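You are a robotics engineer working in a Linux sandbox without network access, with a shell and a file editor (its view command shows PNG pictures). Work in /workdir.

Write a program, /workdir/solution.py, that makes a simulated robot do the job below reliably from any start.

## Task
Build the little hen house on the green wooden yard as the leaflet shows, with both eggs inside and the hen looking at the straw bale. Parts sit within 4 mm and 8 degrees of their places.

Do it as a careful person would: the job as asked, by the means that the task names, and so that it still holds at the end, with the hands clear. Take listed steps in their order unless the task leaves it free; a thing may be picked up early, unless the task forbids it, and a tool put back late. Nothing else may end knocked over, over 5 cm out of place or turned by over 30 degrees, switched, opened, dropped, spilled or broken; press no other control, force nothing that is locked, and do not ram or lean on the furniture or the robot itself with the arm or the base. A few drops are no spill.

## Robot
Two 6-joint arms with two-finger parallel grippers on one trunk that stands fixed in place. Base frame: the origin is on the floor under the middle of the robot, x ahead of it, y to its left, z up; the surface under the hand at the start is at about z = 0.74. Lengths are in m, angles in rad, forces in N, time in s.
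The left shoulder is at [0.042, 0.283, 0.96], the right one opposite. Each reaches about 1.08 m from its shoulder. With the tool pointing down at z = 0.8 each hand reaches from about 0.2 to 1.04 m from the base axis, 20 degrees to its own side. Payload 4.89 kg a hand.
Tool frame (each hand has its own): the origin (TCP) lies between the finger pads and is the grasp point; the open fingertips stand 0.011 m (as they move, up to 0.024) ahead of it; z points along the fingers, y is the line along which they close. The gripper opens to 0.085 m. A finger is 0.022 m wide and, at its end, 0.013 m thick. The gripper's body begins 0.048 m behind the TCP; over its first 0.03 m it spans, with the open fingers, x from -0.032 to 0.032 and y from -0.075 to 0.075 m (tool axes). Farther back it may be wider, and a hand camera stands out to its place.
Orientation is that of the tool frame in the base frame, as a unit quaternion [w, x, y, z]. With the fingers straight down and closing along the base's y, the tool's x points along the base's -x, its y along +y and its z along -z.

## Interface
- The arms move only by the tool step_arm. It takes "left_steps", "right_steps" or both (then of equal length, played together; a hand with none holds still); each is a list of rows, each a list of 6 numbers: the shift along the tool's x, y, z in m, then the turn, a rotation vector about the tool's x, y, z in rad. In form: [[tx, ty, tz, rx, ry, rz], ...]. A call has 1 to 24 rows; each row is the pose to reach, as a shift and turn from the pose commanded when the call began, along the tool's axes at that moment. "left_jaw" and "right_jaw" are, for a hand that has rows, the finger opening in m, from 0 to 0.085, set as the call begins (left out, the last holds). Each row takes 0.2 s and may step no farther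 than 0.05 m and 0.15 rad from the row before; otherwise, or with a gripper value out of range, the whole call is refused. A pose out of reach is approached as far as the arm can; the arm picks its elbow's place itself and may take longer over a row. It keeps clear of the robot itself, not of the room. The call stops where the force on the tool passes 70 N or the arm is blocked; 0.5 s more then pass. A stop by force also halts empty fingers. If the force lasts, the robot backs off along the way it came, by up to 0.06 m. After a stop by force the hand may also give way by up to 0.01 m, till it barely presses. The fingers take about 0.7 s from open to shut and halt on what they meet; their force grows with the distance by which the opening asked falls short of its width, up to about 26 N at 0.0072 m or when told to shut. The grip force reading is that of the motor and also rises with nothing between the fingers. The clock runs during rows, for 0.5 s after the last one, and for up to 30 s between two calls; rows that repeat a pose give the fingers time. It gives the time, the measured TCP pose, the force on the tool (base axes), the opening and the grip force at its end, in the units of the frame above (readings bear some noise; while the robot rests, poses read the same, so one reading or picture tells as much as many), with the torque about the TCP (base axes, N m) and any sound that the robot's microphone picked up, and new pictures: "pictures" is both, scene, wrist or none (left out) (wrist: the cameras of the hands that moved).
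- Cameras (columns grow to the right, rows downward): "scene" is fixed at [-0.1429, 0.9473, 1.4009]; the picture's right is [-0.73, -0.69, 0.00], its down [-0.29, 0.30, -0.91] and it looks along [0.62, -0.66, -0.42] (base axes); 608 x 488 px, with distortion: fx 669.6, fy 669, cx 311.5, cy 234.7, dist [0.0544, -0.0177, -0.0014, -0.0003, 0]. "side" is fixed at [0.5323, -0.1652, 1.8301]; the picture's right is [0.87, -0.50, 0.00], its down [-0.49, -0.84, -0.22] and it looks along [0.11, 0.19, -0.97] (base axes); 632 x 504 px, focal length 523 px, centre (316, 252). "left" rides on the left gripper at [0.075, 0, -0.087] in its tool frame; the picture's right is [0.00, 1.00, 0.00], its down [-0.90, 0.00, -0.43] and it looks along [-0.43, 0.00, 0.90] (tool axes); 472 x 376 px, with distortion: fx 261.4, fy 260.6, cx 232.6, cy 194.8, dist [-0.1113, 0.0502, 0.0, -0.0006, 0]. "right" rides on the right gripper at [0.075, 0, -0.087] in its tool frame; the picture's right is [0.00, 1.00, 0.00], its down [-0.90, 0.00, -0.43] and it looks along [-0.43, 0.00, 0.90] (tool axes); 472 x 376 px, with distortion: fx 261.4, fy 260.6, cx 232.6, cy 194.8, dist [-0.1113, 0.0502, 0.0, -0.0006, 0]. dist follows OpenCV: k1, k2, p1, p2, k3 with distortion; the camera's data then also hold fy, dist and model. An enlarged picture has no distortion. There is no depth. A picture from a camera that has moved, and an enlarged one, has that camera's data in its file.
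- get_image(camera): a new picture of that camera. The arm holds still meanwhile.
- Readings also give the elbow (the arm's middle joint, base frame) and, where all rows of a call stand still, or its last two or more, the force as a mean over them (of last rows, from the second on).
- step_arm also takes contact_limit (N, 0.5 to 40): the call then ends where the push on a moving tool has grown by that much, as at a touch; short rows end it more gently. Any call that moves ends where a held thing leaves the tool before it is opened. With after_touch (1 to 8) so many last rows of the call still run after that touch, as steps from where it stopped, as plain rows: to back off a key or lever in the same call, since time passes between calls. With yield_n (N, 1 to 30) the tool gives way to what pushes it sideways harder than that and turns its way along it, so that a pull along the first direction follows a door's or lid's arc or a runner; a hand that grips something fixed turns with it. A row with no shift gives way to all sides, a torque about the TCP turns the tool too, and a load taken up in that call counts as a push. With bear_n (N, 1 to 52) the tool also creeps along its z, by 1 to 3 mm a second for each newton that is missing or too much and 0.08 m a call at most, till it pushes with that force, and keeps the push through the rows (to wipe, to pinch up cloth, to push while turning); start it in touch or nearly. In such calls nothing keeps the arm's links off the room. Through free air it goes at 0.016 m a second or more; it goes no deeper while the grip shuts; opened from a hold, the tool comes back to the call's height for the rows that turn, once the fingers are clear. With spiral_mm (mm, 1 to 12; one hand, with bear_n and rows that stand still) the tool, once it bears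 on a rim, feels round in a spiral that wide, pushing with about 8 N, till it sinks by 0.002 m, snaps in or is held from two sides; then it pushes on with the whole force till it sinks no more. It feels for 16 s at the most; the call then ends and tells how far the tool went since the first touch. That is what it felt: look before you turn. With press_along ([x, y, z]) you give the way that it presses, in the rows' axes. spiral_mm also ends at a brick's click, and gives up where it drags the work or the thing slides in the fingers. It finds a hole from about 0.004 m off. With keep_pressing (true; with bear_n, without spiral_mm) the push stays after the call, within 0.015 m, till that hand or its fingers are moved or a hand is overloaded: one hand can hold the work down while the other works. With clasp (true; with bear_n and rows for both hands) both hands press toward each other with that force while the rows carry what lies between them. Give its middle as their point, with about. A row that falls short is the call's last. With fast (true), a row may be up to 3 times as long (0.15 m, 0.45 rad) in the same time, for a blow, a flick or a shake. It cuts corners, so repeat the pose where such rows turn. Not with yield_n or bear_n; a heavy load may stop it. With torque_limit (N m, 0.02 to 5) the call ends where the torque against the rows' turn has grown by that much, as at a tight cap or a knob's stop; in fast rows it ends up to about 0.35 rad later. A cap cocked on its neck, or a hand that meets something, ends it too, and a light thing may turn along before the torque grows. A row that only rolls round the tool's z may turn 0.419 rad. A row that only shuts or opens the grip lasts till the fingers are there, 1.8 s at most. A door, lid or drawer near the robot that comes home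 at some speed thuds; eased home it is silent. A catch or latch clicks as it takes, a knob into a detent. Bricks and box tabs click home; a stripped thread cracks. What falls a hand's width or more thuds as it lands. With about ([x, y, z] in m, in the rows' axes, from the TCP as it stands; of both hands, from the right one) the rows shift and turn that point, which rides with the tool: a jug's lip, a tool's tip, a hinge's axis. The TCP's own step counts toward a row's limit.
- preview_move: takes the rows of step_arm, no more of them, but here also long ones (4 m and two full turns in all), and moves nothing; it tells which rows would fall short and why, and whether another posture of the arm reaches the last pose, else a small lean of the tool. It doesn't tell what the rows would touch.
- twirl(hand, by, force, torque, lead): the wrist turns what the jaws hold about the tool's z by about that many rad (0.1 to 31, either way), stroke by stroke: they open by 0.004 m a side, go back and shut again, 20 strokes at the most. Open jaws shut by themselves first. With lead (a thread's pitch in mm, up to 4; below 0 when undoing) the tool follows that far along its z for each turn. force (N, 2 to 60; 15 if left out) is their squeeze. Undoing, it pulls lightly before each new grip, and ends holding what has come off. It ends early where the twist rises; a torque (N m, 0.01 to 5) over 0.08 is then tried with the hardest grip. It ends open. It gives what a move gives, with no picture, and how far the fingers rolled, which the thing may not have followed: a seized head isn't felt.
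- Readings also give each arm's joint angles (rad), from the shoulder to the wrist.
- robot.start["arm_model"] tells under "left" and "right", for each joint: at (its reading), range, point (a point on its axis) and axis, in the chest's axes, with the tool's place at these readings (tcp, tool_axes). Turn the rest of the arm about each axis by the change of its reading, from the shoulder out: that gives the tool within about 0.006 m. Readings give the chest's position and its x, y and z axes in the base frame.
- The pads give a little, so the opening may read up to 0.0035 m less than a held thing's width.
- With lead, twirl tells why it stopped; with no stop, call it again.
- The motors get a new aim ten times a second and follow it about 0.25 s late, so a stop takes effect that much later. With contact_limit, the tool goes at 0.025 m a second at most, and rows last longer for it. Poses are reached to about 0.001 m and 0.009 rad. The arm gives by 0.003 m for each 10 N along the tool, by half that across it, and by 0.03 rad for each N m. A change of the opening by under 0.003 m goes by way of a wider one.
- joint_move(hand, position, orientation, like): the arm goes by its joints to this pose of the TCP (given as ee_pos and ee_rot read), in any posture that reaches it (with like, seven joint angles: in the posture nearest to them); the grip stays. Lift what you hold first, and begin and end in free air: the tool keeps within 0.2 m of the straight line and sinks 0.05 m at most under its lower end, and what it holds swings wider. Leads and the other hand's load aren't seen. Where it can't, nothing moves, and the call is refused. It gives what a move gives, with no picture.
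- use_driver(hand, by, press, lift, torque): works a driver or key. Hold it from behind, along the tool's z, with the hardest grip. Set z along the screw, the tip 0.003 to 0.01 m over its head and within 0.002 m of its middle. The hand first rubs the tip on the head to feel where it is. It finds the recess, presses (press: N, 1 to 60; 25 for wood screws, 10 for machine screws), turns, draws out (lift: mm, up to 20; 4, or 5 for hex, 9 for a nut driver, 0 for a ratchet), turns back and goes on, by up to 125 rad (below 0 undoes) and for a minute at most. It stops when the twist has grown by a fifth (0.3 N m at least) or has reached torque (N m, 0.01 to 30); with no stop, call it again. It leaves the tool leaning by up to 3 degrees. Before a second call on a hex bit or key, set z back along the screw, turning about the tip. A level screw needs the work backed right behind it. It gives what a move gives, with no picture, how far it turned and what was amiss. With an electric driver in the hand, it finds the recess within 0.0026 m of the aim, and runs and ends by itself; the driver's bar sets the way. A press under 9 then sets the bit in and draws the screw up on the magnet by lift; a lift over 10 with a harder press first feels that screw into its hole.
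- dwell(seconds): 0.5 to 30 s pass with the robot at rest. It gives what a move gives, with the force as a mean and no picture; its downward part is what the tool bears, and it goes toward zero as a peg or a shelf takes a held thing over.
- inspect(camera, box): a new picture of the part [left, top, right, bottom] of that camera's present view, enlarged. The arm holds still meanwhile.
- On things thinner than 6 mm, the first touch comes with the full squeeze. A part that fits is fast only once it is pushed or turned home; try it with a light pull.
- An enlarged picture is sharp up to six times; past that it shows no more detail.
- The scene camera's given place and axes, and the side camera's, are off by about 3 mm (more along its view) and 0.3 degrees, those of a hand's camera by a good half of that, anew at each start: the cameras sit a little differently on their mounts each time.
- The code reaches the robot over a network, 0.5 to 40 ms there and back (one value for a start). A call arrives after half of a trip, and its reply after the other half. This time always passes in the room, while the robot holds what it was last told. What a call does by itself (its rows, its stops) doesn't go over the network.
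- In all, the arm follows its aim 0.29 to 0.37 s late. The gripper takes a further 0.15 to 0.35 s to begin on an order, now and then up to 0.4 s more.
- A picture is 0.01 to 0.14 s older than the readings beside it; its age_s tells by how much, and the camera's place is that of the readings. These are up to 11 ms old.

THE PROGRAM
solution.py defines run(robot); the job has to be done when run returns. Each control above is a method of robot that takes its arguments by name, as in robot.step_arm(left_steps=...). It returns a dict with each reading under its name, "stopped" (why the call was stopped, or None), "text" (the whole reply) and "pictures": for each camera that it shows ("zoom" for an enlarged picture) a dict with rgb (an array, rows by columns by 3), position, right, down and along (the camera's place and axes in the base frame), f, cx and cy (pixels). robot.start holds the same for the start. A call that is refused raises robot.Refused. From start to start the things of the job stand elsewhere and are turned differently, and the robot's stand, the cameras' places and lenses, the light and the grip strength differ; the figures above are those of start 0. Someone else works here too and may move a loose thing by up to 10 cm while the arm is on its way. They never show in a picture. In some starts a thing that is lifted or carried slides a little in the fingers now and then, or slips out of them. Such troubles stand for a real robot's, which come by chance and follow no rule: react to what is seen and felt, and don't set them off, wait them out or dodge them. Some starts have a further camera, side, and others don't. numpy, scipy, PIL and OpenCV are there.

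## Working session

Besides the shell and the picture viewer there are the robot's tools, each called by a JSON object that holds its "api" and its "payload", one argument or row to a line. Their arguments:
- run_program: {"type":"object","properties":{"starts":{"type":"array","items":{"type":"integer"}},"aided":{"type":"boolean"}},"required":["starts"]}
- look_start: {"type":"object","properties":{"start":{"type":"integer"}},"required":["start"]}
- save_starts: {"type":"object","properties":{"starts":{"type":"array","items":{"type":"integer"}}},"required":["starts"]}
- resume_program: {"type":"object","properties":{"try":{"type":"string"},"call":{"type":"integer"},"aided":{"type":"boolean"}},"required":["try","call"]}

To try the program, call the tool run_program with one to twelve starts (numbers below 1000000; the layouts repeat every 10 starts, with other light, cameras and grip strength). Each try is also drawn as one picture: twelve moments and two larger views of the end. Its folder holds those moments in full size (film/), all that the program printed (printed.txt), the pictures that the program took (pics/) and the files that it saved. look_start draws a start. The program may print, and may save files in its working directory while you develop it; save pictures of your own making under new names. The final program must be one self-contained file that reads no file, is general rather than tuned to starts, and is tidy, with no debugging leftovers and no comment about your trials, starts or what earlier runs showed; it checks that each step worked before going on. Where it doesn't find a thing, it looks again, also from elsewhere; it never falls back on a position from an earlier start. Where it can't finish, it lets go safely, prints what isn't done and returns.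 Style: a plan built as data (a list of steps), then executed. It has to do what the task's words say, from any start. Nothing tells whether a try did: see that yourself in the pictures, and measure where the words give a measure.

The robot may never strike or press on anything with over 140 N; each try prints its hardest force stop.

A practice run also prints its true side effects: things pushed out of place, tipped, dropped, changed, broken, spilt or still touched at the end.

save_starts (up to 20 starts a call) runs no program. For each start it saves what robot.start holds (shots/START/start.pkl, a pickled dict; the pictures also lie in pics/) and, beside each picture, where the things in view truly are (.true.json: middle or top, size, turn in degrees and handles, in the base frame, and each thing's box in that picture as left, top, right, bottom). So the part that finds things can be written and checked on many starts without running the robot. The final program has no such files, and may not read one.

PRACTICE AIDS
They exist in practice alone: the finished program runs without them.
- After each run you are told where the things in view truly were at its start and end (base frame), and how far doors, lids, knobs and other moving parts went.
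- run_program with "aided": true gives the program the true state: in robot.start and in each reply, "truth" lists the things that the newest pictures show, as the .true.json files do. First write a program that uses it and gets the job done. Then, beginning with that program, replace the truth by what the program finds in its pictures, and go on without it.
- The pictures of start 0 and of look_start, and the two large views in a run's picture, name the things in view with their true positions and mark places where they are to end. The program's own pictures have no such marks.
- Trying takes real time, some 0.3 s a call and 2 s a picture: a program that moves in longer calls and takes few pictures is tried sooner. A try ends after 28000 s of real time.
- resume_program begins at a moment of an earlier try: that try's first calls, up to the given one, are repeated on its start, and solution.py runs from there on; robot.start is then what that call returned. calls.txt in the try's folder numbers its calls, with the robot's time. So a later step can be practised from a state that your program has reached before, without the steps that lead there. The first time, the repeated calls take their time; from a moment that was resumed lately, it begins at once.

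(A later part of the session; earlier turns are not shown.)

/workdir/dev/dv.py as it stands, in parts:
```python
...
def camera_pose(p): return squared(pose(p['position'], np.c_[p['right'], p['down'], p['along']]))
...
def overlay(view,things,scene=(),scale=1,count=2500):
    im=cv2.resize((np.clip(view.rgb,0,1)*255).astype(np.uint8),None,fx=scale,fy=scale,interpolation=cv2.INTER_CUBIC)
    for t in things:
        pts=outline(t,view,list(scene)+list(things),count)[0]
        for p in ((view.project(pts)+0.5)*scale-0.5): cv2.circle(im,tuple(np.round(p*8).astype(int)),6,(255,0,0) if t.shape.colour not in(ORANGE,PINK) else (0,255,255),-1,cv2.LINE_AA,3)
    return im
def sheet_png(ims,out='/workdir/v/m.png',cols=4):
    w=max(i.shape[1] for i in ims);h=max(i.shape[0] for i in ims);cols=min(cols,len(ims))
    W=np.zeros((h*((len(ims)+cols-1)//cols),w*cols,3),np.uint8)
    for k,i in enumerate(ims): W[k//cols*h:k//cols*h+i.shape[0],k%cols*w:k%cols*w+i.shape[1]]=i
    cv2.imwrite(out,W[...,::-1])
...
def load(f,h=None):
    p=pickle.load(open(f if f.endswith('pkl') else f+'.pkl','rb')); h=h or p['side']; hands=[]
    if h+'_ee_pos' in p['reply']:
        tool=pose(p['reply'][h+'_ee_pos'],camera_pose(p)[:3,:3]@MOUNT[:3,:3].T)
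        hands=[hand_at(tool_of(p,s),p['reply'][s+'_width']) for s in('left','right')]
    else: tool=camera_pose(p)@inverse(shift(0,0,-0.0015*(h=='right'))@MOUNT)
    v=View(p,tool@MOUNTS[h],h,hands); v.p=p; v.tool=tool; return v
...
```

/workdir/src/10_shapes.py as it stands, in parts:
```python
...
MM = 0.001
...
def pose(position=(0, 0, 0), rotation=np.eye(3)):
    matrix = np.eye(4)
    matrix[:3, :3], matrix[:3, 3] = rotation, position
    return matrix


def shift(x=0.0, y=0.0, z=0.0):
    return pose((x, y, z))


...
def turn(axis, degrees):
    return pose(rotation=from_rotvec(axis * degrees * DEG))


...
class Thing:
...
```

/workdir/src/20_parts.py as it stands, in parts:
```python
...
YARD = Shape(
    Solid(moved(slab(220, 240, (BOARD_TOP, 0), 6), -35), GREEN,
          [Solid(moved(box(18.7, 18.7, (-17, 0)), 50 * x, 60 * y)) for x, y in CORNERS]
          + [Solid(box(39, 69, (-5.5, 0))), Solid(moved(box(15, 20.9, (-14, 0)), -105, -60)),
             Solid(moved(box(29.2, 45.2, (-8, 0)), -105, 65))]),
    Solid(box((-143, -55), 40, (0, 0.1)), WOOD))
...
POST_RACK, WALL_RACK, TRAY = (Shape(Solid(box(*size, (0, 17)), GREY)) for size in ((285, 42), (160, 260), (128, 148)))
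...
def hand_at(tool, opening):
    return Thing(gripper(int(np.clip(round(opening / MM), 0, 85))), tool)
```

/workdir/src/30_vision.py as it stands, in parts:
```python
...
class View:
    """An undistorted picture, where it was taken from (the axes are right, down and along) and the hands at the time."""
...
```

```bash
cd /workdir; cat src/60_site.py src/70_main.py
```

```text
# ---------------------------------------------------------------- knowing where things are

# Places for the left hand's camera as x, y, z, yaw, pitch; the right hand mirrors them.
# The lookouts are in the base frame, the others in the yard's.
LOOKOUTS = [(0.48, 0.18, 1.2, 0, 38), (0.65, 0.4, 1.2, -70, 40), (0.4, 0.15, 1.3, 0, 25)]
AROUND_YARD = [(-0.11, 0, 0.27, 0, 23), (-0.075, -0.11, 0.26, 70, 33), (-0.075, 0.11, 0.26, -70, 33), (-0.24, 0, 0.23, 0, 50)]
OVER_TABLE = [(-0.08, 0.08, 0.33, 0, 55), (-0.15, 0.17, 0.33, 0, 25), (-0.15, 0.4, 0.33, 0, 25), (0, 0.44, 0.33, -15, 48),
              (0.15, 0.36, 0.33, 130, 25), (0.15, 0.12, 0.33, 130, 25)]
TABLE_MIDDLE, TABLE_EXTENT = (0.05, 0, TABLE_TOP * MM), (0.27, 0.55)
STEPS = {step.name: step for step in PLAN}


class Site:
    """What the robot knows of the table, and its ways of looking at it.

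    A part is loose, built in (by its step's name), held by an arm, or lost; a lost one has poses where it may be."""

    def __init__(self, robot):
        self.arms = Body(robot).arms
        self.yard, self.fixed, self.loose, self.built, self.lost = None, [], [], {}, []

    @property
    def scene(self):
        return self.fixed + self.loose + list(self.built.values())

    def travel(self, arm, goal, jaw=None):
        """Takes a hand to a pose through the air."""
        if jaw is not None:
            arm.jaw = jaw
        rows = way(arm, goal, self.scene)
        if rows is None:
            raise Trouble(f'the {arm.side} hand has no free way')
        if arm.follow(rows, jaw=jaw, rest=2):
            raise Trouble(f'the {arm.side} arm was stopped on its way')

    def park(self, arm):
        if not arm.held and norm(arm.aim[:3, 3] - parking(arm)[:3, 3]) > 0.01:
            self.travel(arm, parking(arm))

    def tour(self, frame, stations, points=None):
        """Pictures from each free hand at each of some stations."""
        views = []
        for arm in self.arms:
            self.park(arm.other)
            for x, y, z, yaw, pitch in () if arm.held else stations:
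                goal = reachable(arm, frame @ camera_at(np.array([x, y * arm.sign, z]), yaw * arm.sign, pitch))
                self.travel(arm, goal, OPEN)
                views.append(arm.view(points))
        return views

    def watch(self, arm, things, eyes, busy=()):
        """Takes a hand to where it sees some things from a new side, clear of the postures that the other arm will take."""
        points = spread_out(np.vstack([apply(thing.pose, thing.shape.wire) for thing in things]), 60)
        distance = 0.17 + 0.6 * norm(np.ptp(points, axis=0))
        hands = [thing for posture in busy for thing in posture.things]
        blockers = [thing for thing in self.scene if thing not in things] + hands[:1]
        for tool in viewpoints(arm, points, blockers, eyes, min(distance, 0.33)):
            there = arm.posture(tool, OPEN)
            if (tool[2, 3] > self.yard.pose[2, 3] + 0.08 and there.room(self.scene + hands, 0.025) > 0.02
                    and all(there.arm_room(posture, 0.03) > 0.025 for posture in busy) and way(arm, tool, self.scene)):
                self.travel(arm, tool, OPEN)
                return True
        return False

    def look_around(self, things, count=3):
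        """Pictures of some things from several sides, by the nearer hand."""
        arm = min(self.arms, key=lambda arm: norm(things[0].centre - arm.chain.base) + bool(arm.held))
        self.park(arm.other)
        views = []
        while len(views) < count and self.watch(arm, things, [view.eye for view in views]):
            views.append(arm.view(np.vstack([thing.corners for thing in things])))
        return views

    def find_yard(self):
        """Finds the yard, then learns from it both its exact pose and how the cameras sit on the hands."""
        for station in LOOKOUTS:
            views = self.tour(np.eye(4), [station])
            yard, seen = level_candidates(YARD, views, [], np.array([0.7, 0, 0.775]), (0.35, 0.5), np.arange(0, 360, 3))[0]
            if seen.share < 0.25:
                continue
            views = self.tour(yard.pose, AROUND_YARD, yard.corners)
            firsts = {view.camera: (view, view.pose) for view in views}
            mounts = [Unknown(np.eye(4), slack(2, 0.3), views=[view for view in views if view.camera == side]) for side in firsts]
            fit([yard], views, [], [Unknown(yard.pose, slack((20, 20, 8), (0.01, 0.01, 2)), [yard])] + mounts, (6, 4, 2, 1, 0.5))
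            if likeness(yard, views, []).share > 0.5:
                for arm in self.arms:
                    view, before = firsts[arm.side]
                    arm.mount = arm.mount @ inverse(before) @ view.pose
                self.yard, self.fixed = yard, [yard, Thing(BRACKETS, yard.pose), Thing(GROUND, yard.pose)]
                return
        raise Trouble("the yard isn't to be seen")

    def survey(self):
        """Looks over the table for the leaflet, the holders and all parts that aren't known yet."""
        frame = self.yard.pose @ shift(*DICE.normal(size=3) * (0.015, 0.015, 0))
        views, middle = self.tour(frame, OVER_TABLE), apply(self.yard.pose, TABLE_MIDDLE)
        yaw, holders = heading(self.yard.pose[:3, 0]), []
        for shape, centre, extent, yaws in (
                [(LEAFLET, apply(self.yard.pose, (0.27, 0, -0.026)), (0.15, 0.3), yaw + np.arange(-30, 30))]
                + [(holder, middle + 0.025 * Z, TABLE_EXTENT, np.arange(-90, 90, 2)) for holder in SEATS]):
            if all(thing.shape is not shape for thing in self.fixed):
                thing, seen = level_candidates(shape, views, self.scene, centre, extent, yaws)[0]
                if seen.share > 0.4:
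                    self.fixed.append(thing)
                    holders += [thing] * (shape in SEATS)
        for holder in holders:
            tall = [Thing(part, holder.pose @ seat) for part, seats in SEATS[holder.shape].items() for seat in seats]
            close = self.look_around([holder] + tall)
            measure(holder, close, self.scene, slack(1, (0.01, 0.01, 0.5)))
            self.loose += seated_parts(holder, close, self.scene)
        for part in sorted(self.missing(), key=lambda part: -part.radius * (part.colour != WOOD)):
            self.find(part, views, middle, TABLE_EXTENT)

    def missing(self):
        """The parts of the plan that are nowhere to be had."""
        known = self.loose + list(self.built.values()) + [arm.held for arm in self.arms if arm.held]
        return list((Counter(step.part for step in PLAN) - Counter(thing.shape for thing in known)).elements())

    def find(self, part, views, centre, extent, hints=()):
        """Seeks a part in pictures, and makes sure of each find from close by."""
        found = loose_candidates(part, views, self.scene, centre, extent)
        found += rated([Thing(part, hint) for hint in hints], views, self.scene, slack(3, 4))
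        places = [shift(*thing.centre) for thing, seen in sorted(found, key=lambda pair: -pair[1].share) if seen.share > 0.1]
        for place in distinct(places, part.radius, 1, 3):
            near = [thing for thing, _ in found if norm(thing.centre - place[:3, 3]) < part.radius]
            close = self.look_around(near)
            below = np.r_[place[:2, 3], centre[2]]
            options = loose_candidates(part, close, self.scene, below, (part.radius + 0.03,) * 2)
            thing, seen = max(options + rated(near, close, self.scene, slack(2, 4)), key=lambda pair: pair[1].weight)
            if seen.share > 0.42 and gap(thing, self.loose + list(self.built.values()), MM) > -3 * MM:
                self.loose.append(thing)
                return True
        return False

    def lose(self, thing, *hints):
        """Notes that a part is no longer where it was known to be."""
        self.loose = [other for other in self.loose if other is not thing]
        self.built = {name: other for name, other in self.built.items() if other is not thing}
        self.lost.append((thing, [thing.pose, *hints]))

    def find_lost(self):
        """Seeks each lost part near where it was last, then all over the table."""
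        while self.lost:
            thing, hints = self.lost.pop()
            below = np.r_[thing.centre[:2], apply(self.yard.pose, TABLE_MIDDLE)[2]]
            self.find(thing.shape, self.look_around([Thing(PATCH, shift(*below))], 4), below, (0.2, 0.2), hints)
        if self.missing():
            self.survey()

    def review(self, things):
        """Looks at parts again. Those that have gone are lost, and those that have left their places are loose."""
        views = self.look_around(things)
        for thing in things:
            again = Thing(thing.shape, thing.pose)
            seen = measure(again, views, [other for other in self.scene if other is not thing], slack(1.5, 2))
            if seen.weight < -15 and seen.share < 0.2:
                self.lose(thing)
            elif seen.weight > 40:
                thing.pose = again.pose
        for name, thing in list(self.built.items()):
            if not self.sits(thing, STEPS[name]):
                self.loose.append(self.built.pop(name))

    def sits(self, thing, step):
        """Whether a part is in its step's place. Its pose becomes that of the twin which is turned like the place."""
        place = self.yard.pose @ step.place
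        thing.pose = min((thing.pose @ twin for twin in thing.shape.twins), key=lambda matrix: turn_between(matrix, place))
        turned = angle(thing.pose[:3, 2], Z) / 2 if step.part is EGG else turn_between(thing.pose, place)
        return norm(thing.centre - apply(place, step.part.centre)) < 3 * MM and turned < 6

    def place(self, step):
        """Where a step's part has to go, given how the parts that receive it really stand."""
        planned, actual = [], []
        for name in step.on:
            corners = self.built[name].shape.corners
            top = corners[corners[:, 2] > corners[:, 2].max() - 12 * MM]
            planned += list(apply(self.yard.pose @ STEPS[name].place, top))
            actual += list(apply(self.built[name].pose, top))
        if not planned:
            return self.yard.pose @ step.place
        before, after = np.mean(planned, 0), np.mean(actual, 0)
        yaw = np.cross(planned - before, actual - after)[:, 2].sum() / ((planned - before)[:, :2] ** 2).sum()
        return shift(*after) @ turn(Z, yaw / DEG) @ shift(*-before) @ self.yard.pose @ step.place


# ---------------------------------------------------------------- building

class Builder(Site):
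    """Carries out the steps."""

    def __init__(self, robot):
        super().__init__(robot)
        self.sources = {}

    def meeting_spots(self):
        return apply(self.yard.pose, list(itertools.product((-0.1, 0), (-0.2, 0, 0.2), (0.25,))))

    def fetch(self, step):
        """Gets a part for a step into a hand, and tells which arm has it."""
        place = Thing(step.part, self.place(step))
        things = sorted((thing for thing in self.loose if thing.shape is step.part),
                        key=lambda thing: angle(thing.pose[:3, 2], Z) // 20 + norm(thing.centre - place.centre))
        if not things:
            raise Trouble(f"the {step.part.name} isn't to be seen")
        for thing in things:
            for pick in best_picks(self.arms, [thing, place], self.scene, 1):
                return self.pick_up(pick)
        for thing in things:
            firsts = [pick for pick in best_picks(self.arms, [thing], self.scene, 8) if pick.grasp.cost < 100]
            if passing := relay(firsts, place, self.meeting_spots(), self.scene):
                return self.pick_up(passing[0])
        for thing in things:
            if options := best_picks(self.arms, [thing], self.scene, 3, grabs):
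                self.put_aside(self.pick_up(options[DICE.integers(len(options))], play=0.02))
                raise Trouble(f'the {step.part.name} was hemmed in')
        raise Trouble(f'no hand can get at the {step.part.name}')

    def pick_up(self, pick, play=2.5 * MM):
        """Takes a loose part and lifts it clear."""
        arm, thing = pick.arm, pick.thing
        self.park(arm.other)
        self.travel(arm, pick.tool @ shift(z=-STANDOFF), pick.grasp.width + SPREAD)
        before = thing.pose
        if measure(thing, [arm.view(thing.corners)], self.scene, slack((2, 2, 0.7), (1.2, 1.2, 3))).share < 0.3:
            self.lose(thing, before)
            raise Trouble(f"the {thing.shape.name} isn't where it was")
        self.loose.remove(thing)
        try:
            self.grip(pick, play)
        except Trouble:
            self.lose(thing)
            raise
        self.sources[arm] = thing.pose
        if arm.slide(shift(z=thing.shape.depth + HOVER) @ arm.aim, pace=0.005, contact_limit=20):
            raise Trouble(f"the {thing.shape.name} didn't come up freely")
        return arm

    def grip(self, pick, play, obstacles=()):
        """Goes in along the fingers and shuts them on a part; where that fails the hand comes back empty."""
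        arm, width, name = pick.arm, pick.grasp.width, pick.thing.shape.name
        if not elbow_room(arm, pick.tool, width, 0, self.scene + list(obstacles), ease=0):
            raise Trouble(f'there is no room at the {name}')
        arm.settle(pick.tool @ shift(z=-STANDOFF), 1.2 * MM)
        arm.slide(arm.aim @ shift(z=STANDOFF), pace=0.004, contact_limit=4)
        if norm(difference(pick.tool, arm.tool)[:3]) < 3 * MM:
            arm.settle(pick.tool, 0.7 * MM)
            arm.set_jaw(0)
            if arm.width > 1.5 * MM and abs(arm.width - width) < play:
                arm.held = Thing(pick.thing.shape, inverse(pick.twin @ pick.grasp.tool))
                return
        self.withdraw(arm, max(width, arm.width) + SPREAD)
        raise Trouble(f'the fingers missed the {name}')

    def withdraw(self, arm, opening):
        """Opens the fingers and backs out along them."""
        arm.held = None
        arm.set_jaw(opening)
        arm.slide(arm.aim @ shift(z=-STANDOFF), pace=0.008, rest=2)

    def gauge(self, arm, supports=(), busy=()):
        """Measures how a part lies in the fingers, with the other hand watching, and how its supports stand."""
        thing, watcher = arm.now.things[1], arm.other
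        below = Thing(thing.shape, shift(z=-HOVER) @ thing.pose)
        points = np.vstack([thing.corners, below.corners])
        views = [arm.view(points)]
        if self.watch(watcher, [thing, below], [views[0].eye], [arm.now, *busy]):
            views = [arm.view(points), watcher.view(points)]
        held, swivel = thing.pose, 4 if thing.shape.rounds else 1
        for size in (1, 3, 6):
            thing.pose = held
            leeway = slack(size * np.array([1.5, 0.5, 1.5]), size * np.array([swivel, 3, swivel]))
            if measure(thing, views, self.scene, leeway, arm.tool[:3, :3]).share > 0.42:
                break
        else:
            self.put_aside(arm)
            raise Trouble(f'the {thing.shape.name} has shifted far in the fingers')
        unknowns = [Unknown(pose(other.centre), slack(0.6, 0.8), [other]) for other in (thing, *supports)]
        unknowns += [Unknown(np.eye(4), slack(0.15, 0.03), views=[view]) for view in views]
        fit([thing, self.yard, *supports], views, self.scene + [thing], unknowns, (1, 0.5))
        arm.held.pose = inverse(arm.tool) @ thing.pose
        return norm(thing.corners - apply(held, thing.shape.corners)).max()

    def placing(self, arm, step):
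        """The best tool pose that brings the held part into its place; None if there is no room for any."""
        costs = []
        for twin in step.part.twins:
            tool = self.place(step) @ twin @ inverse(arm.held.pose)
            room = elbow_room(arm, shift(z=2 * MM) @ tool, arm.width, step.part.depth + HOVER, self.scene, ease=0.3)
            if room and angle(tool[:3, 2], -Z) < 92:
                costs.append((min(strain(arm, tool), 90) + CRAMP / room + 0.03 * turn_between(tool, arm.aim), tool))
        return min(costs, key=lambda pair: pair[0], default=(0, None))[1]

    def hand_over(self, giver, step):
        """Passes the held part to the other hand, in a grasp that suits its place."""
        part, grasp = step.part, Grasp(step.part, inverse(giver.held.pose), giver.width, 0)
        first = Pick(0, giver, giver.now.things[1], np.eye(4), grasp)
        passing = relay([first], Thing(part, self.place(step)), self.meeting_spots(), self.scene)
        if passing is None:
            self.put_aside(giver)
            raise Trouble(f"the {part.name} can't be put in as it is held")
        second, taker = passing[1], giver.other
        self.park(taker)
        self.travel(giver, second.thing.pose @ grasp.tool)
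        self.gauge(giver)
        second.thing.pose = giver.tool @ giver.held.pose
        self.travel(taker, second.tool @ shift(z=-STANDOFF), second.grasp.width + SPREAD)
        if measure(second.thing, [arm.view(second.thing.corners) for arm in self.arms], self.scene, slack(1.5, 3)).share < 0.3:
            raise Trouble(f'the {part.name} has shifted in the fingers')
        self.grip(second, 2.5 * MM, giver.now.things[:1])
        self.sources[taker] = self.sources[giver]
        self.withdraw(giver, giver.width + SPREAD)
        self.park(giver)
        return taker

    def insert(self, arm, tool):
        """Feels the held part into its place, where the tool has the given pose; it comes back up if the part won't go in."""
        depth, corners = arm.held.shape.depth, apply(tool, arm.held.corners)
        tip = apply(inverse(tool), np.r_[apply(tool, arm.held.centre)[:2], corners[:, 2].min()])

        def height():
            return apply(arm.tool, tip)[2] - apply(tool, tip)[2]

        def lower(distance, pace, force):
            arm.slide(shift(z=-distance) @ arm.aim, pace, contact_limit=force)
            arm.check_hold()

        ready = shift(z=depth + 2.5 * MM) @ tool
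        arm.settle(shift(z=depth + HOVER) @ tool, 1 * MM, tip)
        lower(HOVER - 2.5 * MM, 3 * MM, 3)
        for feel in (False, False, True) if height() < depth + 4 * MM else ():
            arm.settle(ready, 0.3 * MM, tip)
            lower(6 * MM, 1.2 * MM, 3)
            if feel and height() > depth - 2 * MM:
                arm.follow([arm.aim] * 3, bear_n=5, spiral_mm=2, press_along=(-arm.aim[2, :3]).tolist())
            if height() < depth - 2 * MM:
                for force in (6, 12):
                    lower(max(height() - 4 * MM, 0), 4 * MM, force)
                    lower(min(height(), 6 * MM) + 1.5 * MM, 1.5 * MM, force)
                    if height() < 1.2 * MM:
                        return True
                if height() < min(3 * MM, depth / 3):
                    return True
                break
            arm.slide(shift(z=ready[2, 3] - arm.tool[2, 3]) @ arm.aim)
        arm.slide(shift(z=depth + HOVER - height()) @ arm.aim, pace=0.005, rest=2)
        return False

    def build(self, step):
        """Puts a step's part into its place, lets go and checks it there."""
        arm = next((arm for arm in self.arms if arm.held), None) or self.fetch(step)
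        if arm.held.shape is not step.part:
            self.put_aside(arm)
            raise Trouble(f'the {step.name} has to go in first')
        rise = shift(z=step.part.depth + HOVER)
        for _ in range(7):
            tool = self.placing(arm, step)
            if tool is None:
                arm = self.hand_over(arm, step)
                continue
            if norm(difference(rise @ tool, arm.tool)) > 0.3:
                self.park(arm.other)
            self.travel(arm, rise @ tool)
            busy = [arm.posture(matrix, arm.width + SPREAD, ease=0) for matrix in (tool, tool @ shift(z=-STANDOFF))]
            if self.gauge(arm, [self.built[name] for name in step.on], [posture for posture in busy if posture]) > 4 * MM:
                continue
            tool = self.placing(arm, step)
            if tool is not None and norm(difference(rise @ tool, arm.tool)) < 0.15 and self.insert(arm, tool):
                return self.leave(arm, step)
        self.put_aside(arm)
        raise Trouble(f"the {step.name} won't go in")

    def leave(self, arm, step):
        """Lets go of a part in its place and looks whether it sits there."""
        thing = arm.now.things[1]
        self.withdraw(arm, arm.width + SPREAD)
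        self.loose.append(thing)
        seen = measure(thing, [hand.view(thing.corners) for hand in self.arms], self.scene, slack(1, 1.5))
        if seen.share < 0.35 or not self.sits(thing, step):
            seen = measure(thing, self.look_around([thing]), self.scene, slack(2, 4))
        if seen.share < 0.3:
            self.lose(thing)
        elif self.sits(thing, step):
            self.loose.remove(thing)
            self.built[step.name] = thing
            return
        raise Trouble(f"the {step.name} doesn't sit in its place")

    def put_aside(self, arm):
        """Sets the held part down on the nearest open spot, where it will be looked at afresh."""
        thing, things = arm.now.things[1], [other for other in self.scene if other.shape is not GROUND]
        spots = apply(self.yard.pose, [(x * MM, y * MM, BOARD_TOP * MM) for x in range(-110, 130, 20) for y in range(-360, 370, 20)])
        room = np.min([other.shape.distance(apply(inverse(other.pose), spots)) for other in things], axis=0)
        wanted = thing.shape.radius + 0.04
        for spot in spots[np.argsort(10 * np.maximum(wanted - room, 0) + norm(spots - thing.centre))[:60]]:
            lowest = min(other.corners[:, 2].min() for other in arm.now.things)
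            above = shift(*spot - np.r_[thing.centre[:2], lowest - 0.03]) @ arm.aim
            self.park(arm.other)
            if arm.posture(shift(z=-0.03) @ above, arm.width) and way(arm, above, self.scene):
                self.travel(arm, above)
                arm.slide(shift(z=-0.045) @ arm.aim, pace=0.003, contact_limit=3)
                self.lose(arm.now.things[1])
                return self.withdraw(arm, arm.width + 2 * SPREAD)

    def recover(self):
        """After trouble: finds out what the hands still hold, what still stands, and where lost parts lie."""
        for arm in self.arms:
            if arm.held:
                thing = arm.now.things[1]
                arm.set_jaw(0)
                if arm.width < 1.5 * MM:
                    self.lose(thing, self.sources[arm])
                    arm.held = None
            arm.rise(self.scene)
        if self.lost and self.built:
            self.review(list(self.built.values()))
        self.find_lost()

    def work(self):
        """Goes through the plan; a step whose part has come out of its place is done again."""
        troubles, settled = Counter(), False
        while max(troubles.values(), default=0) < 8:
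            step = next((step for step in PLAN if step.name not in self.built), None)
            try:
                if self.yard is None:
                    self.find_yard()
                if not settled:
                    self.recover()
                    settled = True
                elif step:
                    self.build(step)
                else:
                    self.review(list(self.built.values()))
                    if len(self.built) == len(PLAN):
                        return
                    raise Trouble('a part has left its place')
            except Trouble as trouble:
                print(f'{step.name if step else "last look"}: {trouble}')
                troubles[step] += 1
                settled = False

    def finish(self):
        """Lets go of whatever is still held, takes the hands away and says what isn't done."""
        for arm in self.arms:
            for action in [self.put_aside] * bool(arm.held) + [self.park]:
                with contextlib.suppress(Trouble):
                    action(arm)
        left = [step.name for step in PLAN if step.name not in self.built]
        print(f'Not done: {", ".join(left)}.' if left else 'The hen house is built.')


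def run(robot):
    cv2.setNumThreads(1)
    builder = Builder(robot)
    builder.work()
    builder.finish()
```

```bash
cd /workdir; cat dev/debug.py dev/dv.py dev/e3.py
```

```text
# ======== DEV ONLY: logging ========
import time, pickle, os, traceback
np.set_printoptions(precision=2, suppress=True, linewidth=200)
_T0 = time.time(); _LOG = open('log.txt', 'w', buffering=1); _N = [0]; _B = [None]; _D = [0]
os.makedirs('ov', exist_ok=True)
def _nm(s): return getattr(s, 'name', None) or ([k for k, v in globals().items() if v is s] + ['?'])[0]
def _log(*a):
    b = _B[0]
    _LOG.write('%4.0f/%4.0f ' % (b.arms[0].body.reply['clock'] if b else 0, time.process_time()) + ' ' * _D[0] + ' '.join(str(x) for x in a) + '\n')
def _rel(m):
    b = _B[0]; m = inverse(b.yard.pose) @ m if b and b.yard else m
    return '%s tilt %.1f yaw %.1f' % ((m[:3, 3] / MM).round(1), angle(m[:3, 2], Z), heading(m[:3, 0]))
def _overlay(view, things, scene):
    im = (np.clip(view.rgb, 0, 1) * 255).astype(np.uint8)
    for t in things:
        for p in view.project(outline(t, view, list(scene) + list(things), 350)[0]):
            cv2.circle(im, tuple(np.round(p * 8).astype(int)), 5, (255, 0, 0) if t.shape.colour not in (ORANGE, PINK) else (0, 255, 255), -1, cv2.LINE_AA, 3)
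    return im
def _save(tag, things, views, scene):
    if not views: return ''
    _N[0] += 1; name = 'ov/%03d_%s' % (_N[0], tag.replace(' ', '_'))
    ims = [_overlay(v, things, scene) for v in views[:12]]; cols = min(4, len(ims)); h, w = ims[0].shape[:2]
    W = np.zeros((h * ((len(ims) + cols - 1) // cols), w * cols, 3), np.uint8)
    for k, i in enumerate(ims): W[k // cols * h:k // cols * h + h, k % cols * w:k % cols * w + w] = i[:h, :w]
    cv2.imwrite(name + '.jpg', W[..., ::-1], [cv2.IMWRITE_JPEG_QUALITY, 88])
    pack = lambda ts: [([k for k, v in globals().items() if v is t.shape and k.isupper()] + [None])[0] for t in ts]
    pickle.dump(dict(things=list(zip(pack(things), [t.pose for t in things])), scene=list(zip(pack(scene), [t.pose for t in scene])),
        views=[dict(png=cv2.imencode('.webp', (np.clip(v.rgb, 0, 1) * 255 + .5).astype(np.uint8), [cv2.IMWRITE_WEBP_QUALITY, 97])[1], pose=v.pose, f=v.f, middle=v.middle, camera=v.camera,
                    hands=[(round(2000 * h.shape.solids[1].low[1]), h.pose) for h in v.hands]) for v in views]), open(name + '.pkl', 'wb'))
    return name
_inside = [0]; _measure, _rated, _fit = measure, rated, fit
def measure(thing, views, scene, leeway, axes=np.eye(3)):
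    before = Thing(thing.shape, thing.pose); _inside[0] += 1
    r = _measure(thing, views, scene, leeway, axes); _inside[0] -= 1
    if not _inside[0]:
        _log('measure', _nm(thing.shape), 'share %.2f w %.0f' % (r.share, r.weight), 'moved', (thing.centre - before.centre) @ axes / MM, difference(thing.pose, before.pose)[3:] @ axes / DEG, _rel(thing.pose), _save(_nm(thing.shape), [thing], views, scene))
    return r
def rated(things, views, scene, leeway):
    _inside[0] += 1; r = _rated(things, views, scene, leeway); _inside[0] -= 1
    if r: _log('rated', [(_nm(t.shape)[:4], round(l.weight), round(float(l.share), 2)) for t, l in r[:5]], _rel(r[0][0].pose), _save('r_' + _nm(r[0][0].shape), [r[0][0]], views, scene) if len(set(t.shape for t in things)) == 1 and things[0].shape not in (POST,) else '')
    return r
def fit(things, views, scene, unknowns, searches):
    _fit(things, views, scene, unknowns, searches)
    if not _inside[0]: _log('fit', *[np.r_[u.twist[:3] / MM, u.twist[3:] / DEG] for u in unknowns], _save('fit', things, views, scene))
def _wrap(cls, name, show=lambda *a, **k: '', after=None):
    f = getattr(cls, name)
    def g(self, *a, **k):
        _log(name, show(self, *a, **k)); _D[0] += 1
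        try: r = f(self, *a, **k)
        except Trouble as t: _log('TROUBLE', t); raise
        finally: _D[0] -= 1
        if after: _log(name, '->', after(self, r))
        return r
    setattr(cls, name, g)
def _tell(t): return 'lean %.0f>%.0f cam %.0f' % (angle(t[:3, 2], -Z), heading(t[:3, 2]), heading(t[:3, 0]))
for _n in ('find_yard', 'recover', 'find_lost', 'review', 'hand_over', 'put_aside', 'finish'): _wrap(Builder, _n)
_wrap(Builder, 'survey', after=lambda s, r: [(_nm(t.shape), _rel(t.pose)) for t in s.fixed[3:]] + [t.shape.name[:4] for t in s.loose])
_wrap(Builder, 'find', lambda s, p, *a: p.name, lambda s, r: r)
_wrap(Builder, 'build', lambda s, step: '======== ' + step.name + ' call %d' % _CALLS[0])
_wrap(Builder, 'pick_up', lambda s, p, **k: '%s cost %.0f(%.0f) w %.0f tip %s %s' % (p.arm.side, p.cost, p.grasp.cost, p.grasp.width / MM, (apply(p.grasp.tool, (0, 0, tip_depth(p.grasp.width))) / MM).round(), _tell(p.tool)), lambda s, r: 'width %.1f' % (r.width / MM))
_wrap(Builder, 'insert', lambda s, a, t: _tell(t), lambda s, r: r)
_CALLS = [0]; _follow = Arm.follow
def _f(self, poses, jaw=None, rest=0, **o):
    z0 = self.tool; r = _follow(self, poses, jaw, rest, **o); rep = self.body.reply
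    if r or (self.held and o):
        _log('move', self.side[0], {k: v for k, v in o.items() if k != 'press_along'}, 'tip' if self.held else 'tool', _rel(self.tool @ self.held.pose if self.held else self.tool), 'F', rep[self.side + '_ft_force'], 'w %.1f' % (self.width / MM), (rep['stopped'] or '').split('): ', 1)[-1].replace("the force on the tool changed by as much as was asked; the commanded pose now lies on the row's line, as far along as the tool got", 'CONTACT'))
    if 'out of reach' in rep['text'] or 'sound' in rep['text'] or 'heard' in rep['text']: _log('TEXT', [l for l in rep['text'].split('\n') if ': [' not in l and not l.startswith(('clock', 'left_', 'right_'))])
    return r
Arm.follow = _f
class _Counting:
    def __init__(self, robot): self.r = robot; self.start = robot.start; self.Refused = robot.Refused
    def __getattr__(self, n):
        def g(**k): _CALLS[0] += 1; return getattr(self.r, n)(**k)
        return g
def run(robot):
    cv2.setNumThreads(1)
    b = _B[0] = Builder(_Counting(robot))
    try:
        (EXPERIMENT(b) if 'EXPERIMENT' in globals() else b.work()); b.finish()
    except Exception: _log(traceback.format_exc()); raise
    finally:
        for n, t in b.built.items(): _log('END', n, (t.centre - apply(b.yard.pose @ STEPS[n].place, t.shape.centre)) / MM, '%.1f' % turn_between(t.pose, b.yard.pose @ STEPS[n].place))
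        _log('yard', b.yard.pose[:3, 3] / MM if b.yard else None, 'real %.0f' % (time.time() - _T0), 'calls', _CALLS[0])
import pickle,glob,sys,time,os
for _f in sorted(glob.glob('/workdir/src/*.py')): exec(compile(open(_f).read(),_f,'exec'))
np.set_printoptions(precision=2,suppress=True,linewidth=200)
def camera_pose(p): return squared(pose(p['position'], np.c_[p['right'], p['down'], p['along']]))
def quat2R(q): return Rotation.from_quat([q[1],q[2],q[3],q[0]]).as_matrix()
def overlay(view,things,scene=(),scale=1,count=2500):
    im=cv2.resize((np.clip(view.rgb,0,1)*255).astype(np.uint8),None,fx=scale,fy=scale,interpolation=cv2.INTER_CUBIC)
    for t in things:
        pts=outline(t,view,list(scene)+list(things),count)[0]
        for p in ((view.project(pts)+0.5)*scale-0.5): cv2.circle(im,tuple(np.round(p*8).astype(int)),6,(255,0,0) if t.shape.colour not in(ORANGE,PINK) else (0,255,255),-1,cv2.LINE_AA,3)
    return im
def sheet_png(ims,out='/workdir/v/m.png',cols=4):
    w=max(i.shape[1] for i in ims);h=max(i.shape[0] for i in ims);cols=min(cols,len(ims))
    W=np.zeros((h*((len(ims)+cols-1)//cols),w*cols,3),np.uint8)
    for k,i in enumerate(ims): W[k//cols*h:k//cols*h+i.shape[0],k%cols*w:k%cols*w+i.shape[1]]=i
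    cv2.imwrite(out,W[...,::-1])
MOUNTS={'left':MOUNT.copy(),'right':MOUNT.copy()}
def tool_of(p,h): return pose(p['reply'][h+'_ee_pos'],quat2R(p['reply'][h+'_ee_rot']))
def load(f,h=None):
    p=pickle.load(open(f if f.endswith('pkl') else f+'.pkl','rb')); h=h or p['side']; hands=[]
    if h+'_ee_pos' in p['reply']:
        tool=pose(p['reply'][h+'_ee_pos'],camera_pose(p)[:3,:3]@MOUNT[:3,:3].T)
        hands=[hand_at(tool_of(p,s),p['reply'][s+'_width']) for s in('left','right')]
    else: tool=camera_pose(p)@inverse(shift(0,0,-0.0015*(h=='right'))@MOUNT)
    v=View(p,tool@MOUNTS[h],h,hands); v.p=p; v.tool=tool; return v
def rectify(v,frame,xr,zr,s=0.1,grid=10):
    X_,Z_=np.meshgrid(np.arange(*xr,s),np.arange(zr[1],zr[0],-s))
    px=v.project(apply(frame,np.dstack([X_,0*X_,Z_])*MM))
    im=(np.clip(v.sample(v.rgb,px),0,1)*255).astype(np.uint8)
    for x in range(int(np.ceil(xr[0]/grid))*grid,xr[1],grid):
        u=int((x-xr[0])/s); im[::3,u]=(0,255,255); cv2.putText(im,str(x),(u+2,10),0,.4,(0,0,255))
    for z in range(int(np.ceil((zr[0]+1)/grid))*grid,zr[1],grid):
        u=int((zr[1]-z)/s); im[u,::3]=(0,255,255); cv2.putText(im,str(z),(0,u-2),0,.4,(0,0,255))
    return im
def dataset(n):
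    """views of a survey run, with calibrated mounts"""
    D=glob.glob(f'/workdir/runs/01[01]_start{n}')[0]+'/'
    truth=pickle.load(open(D+'truth.pkl','rb')); truth=truth['things'] if isinstance(truth,dict) else truth
    H,m=pickle.load(open(D+'cal.pkl','rb')); MOUNTS.update(m)
    names=[os.path.basename(f)[:-4] for f in sorted(glob.glob(D+'*.pkl')) if 'truth' not in f and 'cal.' not in f]
    return H,{k:load(D+k) for k in names},truth
NAMES={'grooved post':(POST,0),'plain wall':(PLAIN_WALL,0),'window wall':(WINDOW_WALL,0),'doorway wall':(DOOR_WALL,0),'ceiling frame':(FRAME,90),'roof gable':(GABLE,0),'hen house roof':(ROOF,90),'nesting block':(NEST,90),'wooden egg':(EGG,0)}
def truth_things(H,tr):
    out=[Thing(YARD,H),Thing(TRAY,H@shift(-.081,-.336,-.0255)),Thing(WALL_RACK,H@shift(.083,-.280,-.0255)),Thing(POST_RACK,H@shift(-.0025,.177,-.0255)),
         Thing(HEN,H@shift(-.117,-.370,-.0215)@turn(Z,-90))]
    for t in tr:
        if t['name'] in NAMES: s,y=NAMES[t['name']]; out.append(Thing(s,shift(*t['centre'])@turn(Z,t['yaw']+y)@shift(*-s.centre)))
    return out
def nm(s): return getattr(s,'name',None) or [k for k,v in globals().items() if v is s][0]
def scene_of(n):
    H,l=pickle.load(open('/workdir/dev/scenes.pkl','rb'))[n]
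    return H,[Thing(globals()[k],p) for k,p in l]
def fake_body():
    class R: start=pickle.load(open('/workdir/shots/0/start.pkl','rb'))
    return Body(R)
def tell(t): return 'lean %2.0f>%4.0f cam %4.0f'%(angle(t[:3,2],-Z),heading(t[:3,2]),heading(t[:3,0]))
def EXPERIMENT(b):
    b.find_yard(); b.recover()
    for step in PLAN[:4]: b.build(step)
```

View /workdir/runs/012_start45/film.png

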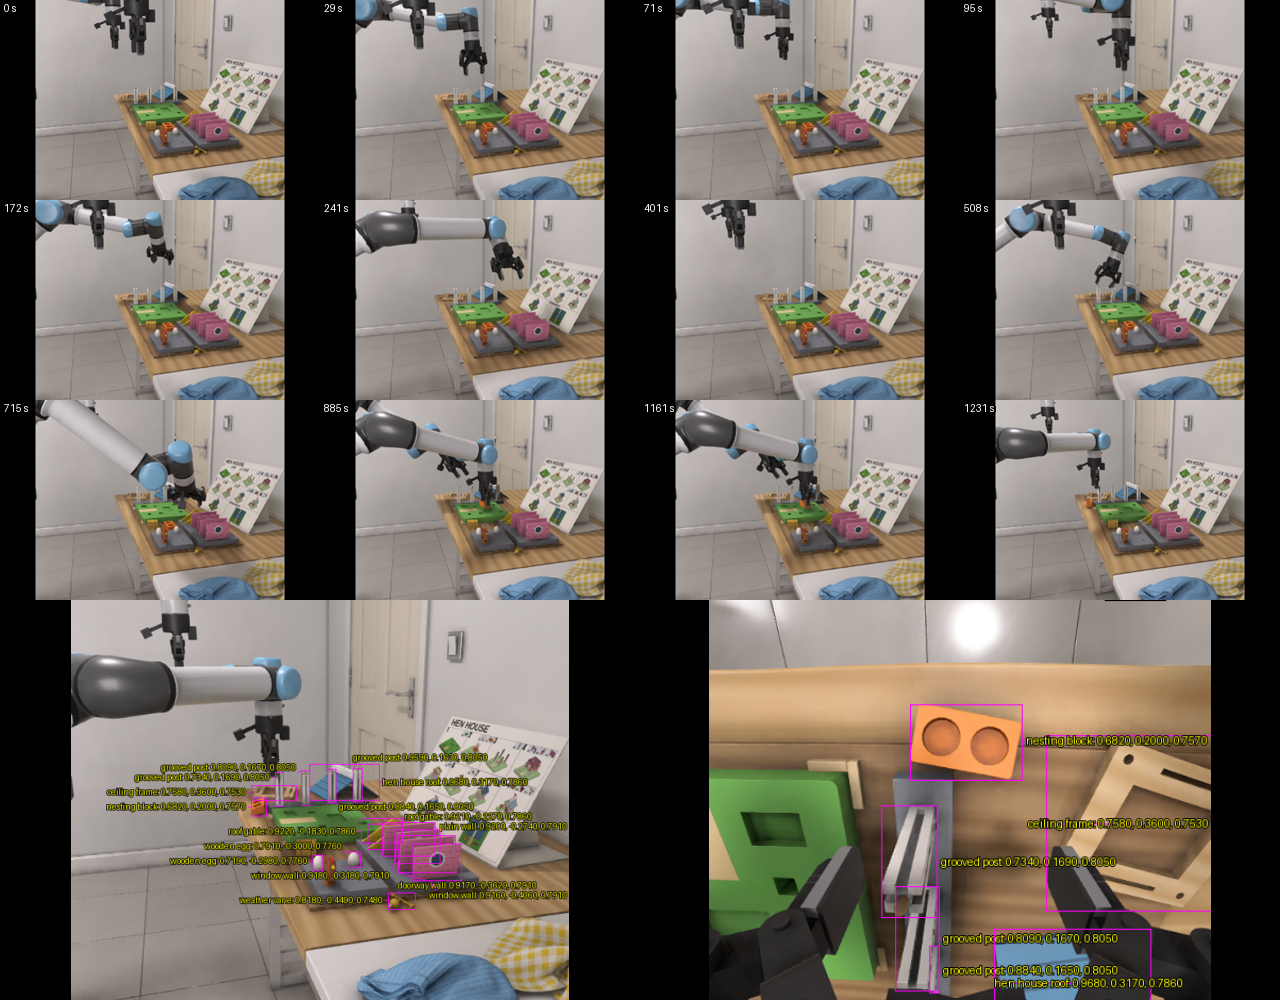

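View /workdir/runs/012_start45/ov/004_r_POST_RACK.jpg

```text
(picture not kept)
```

```bash
cd /workdir; cat >> dev/dv.py <<'E'
def load_ov(f):
    d=pickle.load(open(f,'rb')); vs=[]
    for v in d['views']:
        o=View.__new__(View); o.rgb=cv2.imdecode(v['png'],1).astype(np.float32)/255; o.pose=v['pose']; o.f=v['f']; o.middle=v['middle']; o.camera=v['camera']
        o.size=np.array(o.rgb.shape[1::-1]); o.hands=[hand_at(p,w*MM) for w,p in v['hands']]; vs.append(o)
    mk=lambda l:[Thing(globals()[k],p) for k,p in l if k]
    return mk(d['things']),mk(d['scene']),vs
E
ls runs/012_start45/ov | grep pkl | tr '\n' ' '; ls runs/012_start45/pics | wc -l; ls runs/012_start45/pics | sed -n 1,12p; cat runs/012_start45/pics/$(ls runs/012_start45/pics | grep json | sed -n 20p)
```

```text
001_r_YARD.pkl 002_fit.pkl 003_r_LEAFLET.pkl 004_r_POST_RACK.pkl 005_r_WALL_RACK.pkl 006_r_TRAY.pkl 007_TRAY.pkl 008_r_roof.pkl 009_r_roof.pkl 010_r_roof.pkl 011_r_gable.pkl 012_r_gable.pkl 013_r_gable.pkl 014_r_gable.pkl 015_r_plain_wall.pkl 016_r_plain_wall.pkl 017_r_plain_wall.pkl 018_r_plain_wall.pkl 019_r_plain_wall.pkl 020_r_doorway_wall.pkl 021_r_doorway_wall.pkl 022_r_doorway_wall.pkl 023_r_window_wall.pkl 024_r_window_wall.pkl 025_r_window_wall.pkl 026_r_window_wall.pkl 027_r_window_wall.pkl 028_r_window_wall.pkl 029_r_window_wall.pkl 030_r_window_wall.pkl 031_r_nest.pkl 032_r_nest.pkl 033_r_nest.pkl 034_r_weather_vane.pkl 035_r_weather_vane.pkl 036_r_weather_vane.pkl 037_r_straw_bale.pkl 038_r_straw_bale.pkl 039_r_straw_bale.pkl 040_r_ceiling_frame.pkl 041_r_ceiling_frame.pkl 042_r_ceiling_frame.pkl 043_nest.pkl 044_nest.pkl 045_fit.pkl 046_nest.pkl 047_fit.pkl 048_nest.pkl 049_fit.pkl 050_nest.pkl 051_fit.pkl 052_nest.pkl 053_fit.pkl 054_nest.pkl 055_fit.pkl 056_nest.pkl 057_fit.pkl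 240
000_left.json
000_left.png
000_right.json
000_right.png
000_scene.json
000_scene.png
000_side.json
000_side.png
003_left.json
003_left.png
007_right.json
007_right.png
{"position": [0.9205, 0.1068, 1.1025], "right": [-0.7676, -0.641, -0.0006], "down": [-0.5804, 0.6946, 0.425], "along": [-0.2721, 0.3266, -0.9052], "f": 261.4, "cx": 232.6, "cy": 194.8, "fy": 260.6, "dist": [-0.1113, 0.0502, 0.0, -0.0006, 0], "model": "radial", "age_s": 0.041}
```

```bash
cd /workdir; cat > dev/t6.py <<'E'
exec(open('/workdir/dev/dv.py').read())
D='/workdir/runs/012_start45/'
import json
fs=sorted(glob.glob(D+'pics/*.png'))
print([os.path.basename(f)[:-4] for f in fs][4:])
E
python3 dev/t6.py; grep -n "" runs/012_start45/calls.txt | awk '$2>370 && $2<700' | cut -d: -f2 | awk '{printf "%s:%s:%s ", $1,$2,substr($4,1,4)}'
```

```text
['003_left', '007_right', '012_zoom', '014_zoom', '018_zoom', '020_zoom', '025_zoom', '027_zoom', '031_zoom', '034_zoom', '038_left', '041_left', '043_left', '046_left', '049_left', '051_left', '055_right', '058_right', '060_right', '063_right', '065_right', '068_right', '071_zoom', '075_zoom', '077_zoom', '081_zoom', '083_zoom', '087_zoom', '091_zoom', '093_zoom', '097_zoom', '100_zoom', '102_zoom', '106_zoom', '108_zoom', '111_zoom', '113_zoom', '116_zoom', '118_zoom', '121_zoom', '124_zoom', '126_zoom', '128_zoom', '131_zoom', '133_zoom', '136_zoom', '139_zoom', '141_zoom', '144_zoom', '148_zoom', '150_zoom', '153_zoom', '156_zoom', '159_zoom', '161_zoom', '163_zoom', '166_zoom', '168_zoom', '170_zoom', '173_zoom', '175_zoom', '177_zoom', '180_zoom', '184_zoom', '186_zoom', '189_zoom', '191_zoom', '193_zoom', '195_zoom', '198_zoom', '201_zoom', '203_zoom', '205_zoom', '207_zoom', '211_zoom', '213_zoom', '215_zoom', '218_zoom', '222_zoom', '224_zoom', '226_zoom',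 '228_zoom', '232_zoom', '234_zoom', '237_zoom', '239_zoom', '242_zoom', '244_zoom', '246_zoom', '249_zoom', '253_zoom', '256_zoom', '258_zoom', '261_zoom', '265_zoom', '273_zoom', '275_zoom', '276_zoom', '316_zoom', '319_zoom', '320_zoom', '354_zoom', '356_zoom', '357_zoom', '387_zoom', '389_zoom', '390_zoom', '427_zoom', '429_zoom', '430_zoom', '461_zoom', '463_zoom', '464_zoom', '494_zoom', '496_zoom', '497_zoom']
111:370.9:step 112:370.9:insp 113:376.7:step 114:378.2:step 115:378.2:insp 116:400.8:step 117:405.6:step 118:405.6:insp 119:410.6:step 120:410.7:insp 121:416.6:step 122:420.1:step 123:420.1:insp 124:427.7:step 125:427.8:insp 126:433.8:step 127:435.1:step 128:435.1:insp 129:440.4:step 130:440.4:insp 131:449.2:step 132:449.2:insp 133:454.8:step 134:454.8:insp 135:458.5:step 136:458.5:insp 137:475.6:step 138:475.6:insp 139:481.5:step 140:481.5:insp 141:485.9:step 142:485.9:insp 143:494.6:step 144:494.6:insp 145:500.6:step 146:501.5:step 147:501.5:insp 148:507.5:step 149:511.0:step 150:511.0:insp 151:529.6:step 152:529.6:insp 153:535.5:step 154:535.5:insp 155:539.2:step 156:539.2:insp 157:548.7:step 158:548.7:insp 159:554.3:step 160:554.3:insp 161:560.3:step 162:563.0:step 163:563.0:insp 164:569.1:step 165:569.2:insp 166:574.7:step 167:574.7:insp 168:578.4:step 169:578.4:insp 170:598.0:step 171:598.0:insp 172:603.9:step 173:605.1:step 174:605.2:insp 175:609.8:step 176:609.8:insp 177:620.0:step 178:620.1:insp 179:626.1:step 180:626.9:step 181:627.0:insp 182:633.1:step 183:636.4:step 184:636.4:insp 185:644.4:step 186:644.4:insp 187:650.4:step 188:650.4:insp 189:655.4:step 190:655.4:insp 191:674.4:step 192:678.9:step 193:678.9:insp 194:684.5:step 195:684.5:insp 196:690.5:step 197:694.2:step 198:694.2:insp 
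```

```bash
cd /workdir; cat > dev/t6.py <<'E'
exec(open('/workdir/dev/dv.py').read())
D='/workdir/runs/012_start45/'
import json
H=pose((.82519,-.02497,.77427))@turn(Z,-0.16)
ths=[Thing(YARD,H),Thing(POST_RACK,H@shift(-.0025,.177,-.0255))]
ims=[]
for n in [139,144,150,156,161,168,175,180,189,193,198,203,207,213,218,226]:
    p=json.load(open(D+'pics/%03d_zoom.json'%n)); p['rgb']=cv2.imread(D+'pics/%03d_zoom.png'%n)[...,::-1]
    v=View(p,camera_pose(p),'left')
    im=overlay(v,ths,count=500); cv2.putText(im,str(n),(5,20),0,.7,(255,255,255),2); ims.append(cv2.resize(im,None,fx=.8,fy=.8,interpolation=cv2.INTER_AREA))
sheet_png(ims)
E
python3 dev/t6.py
```

```text
(no output)
```

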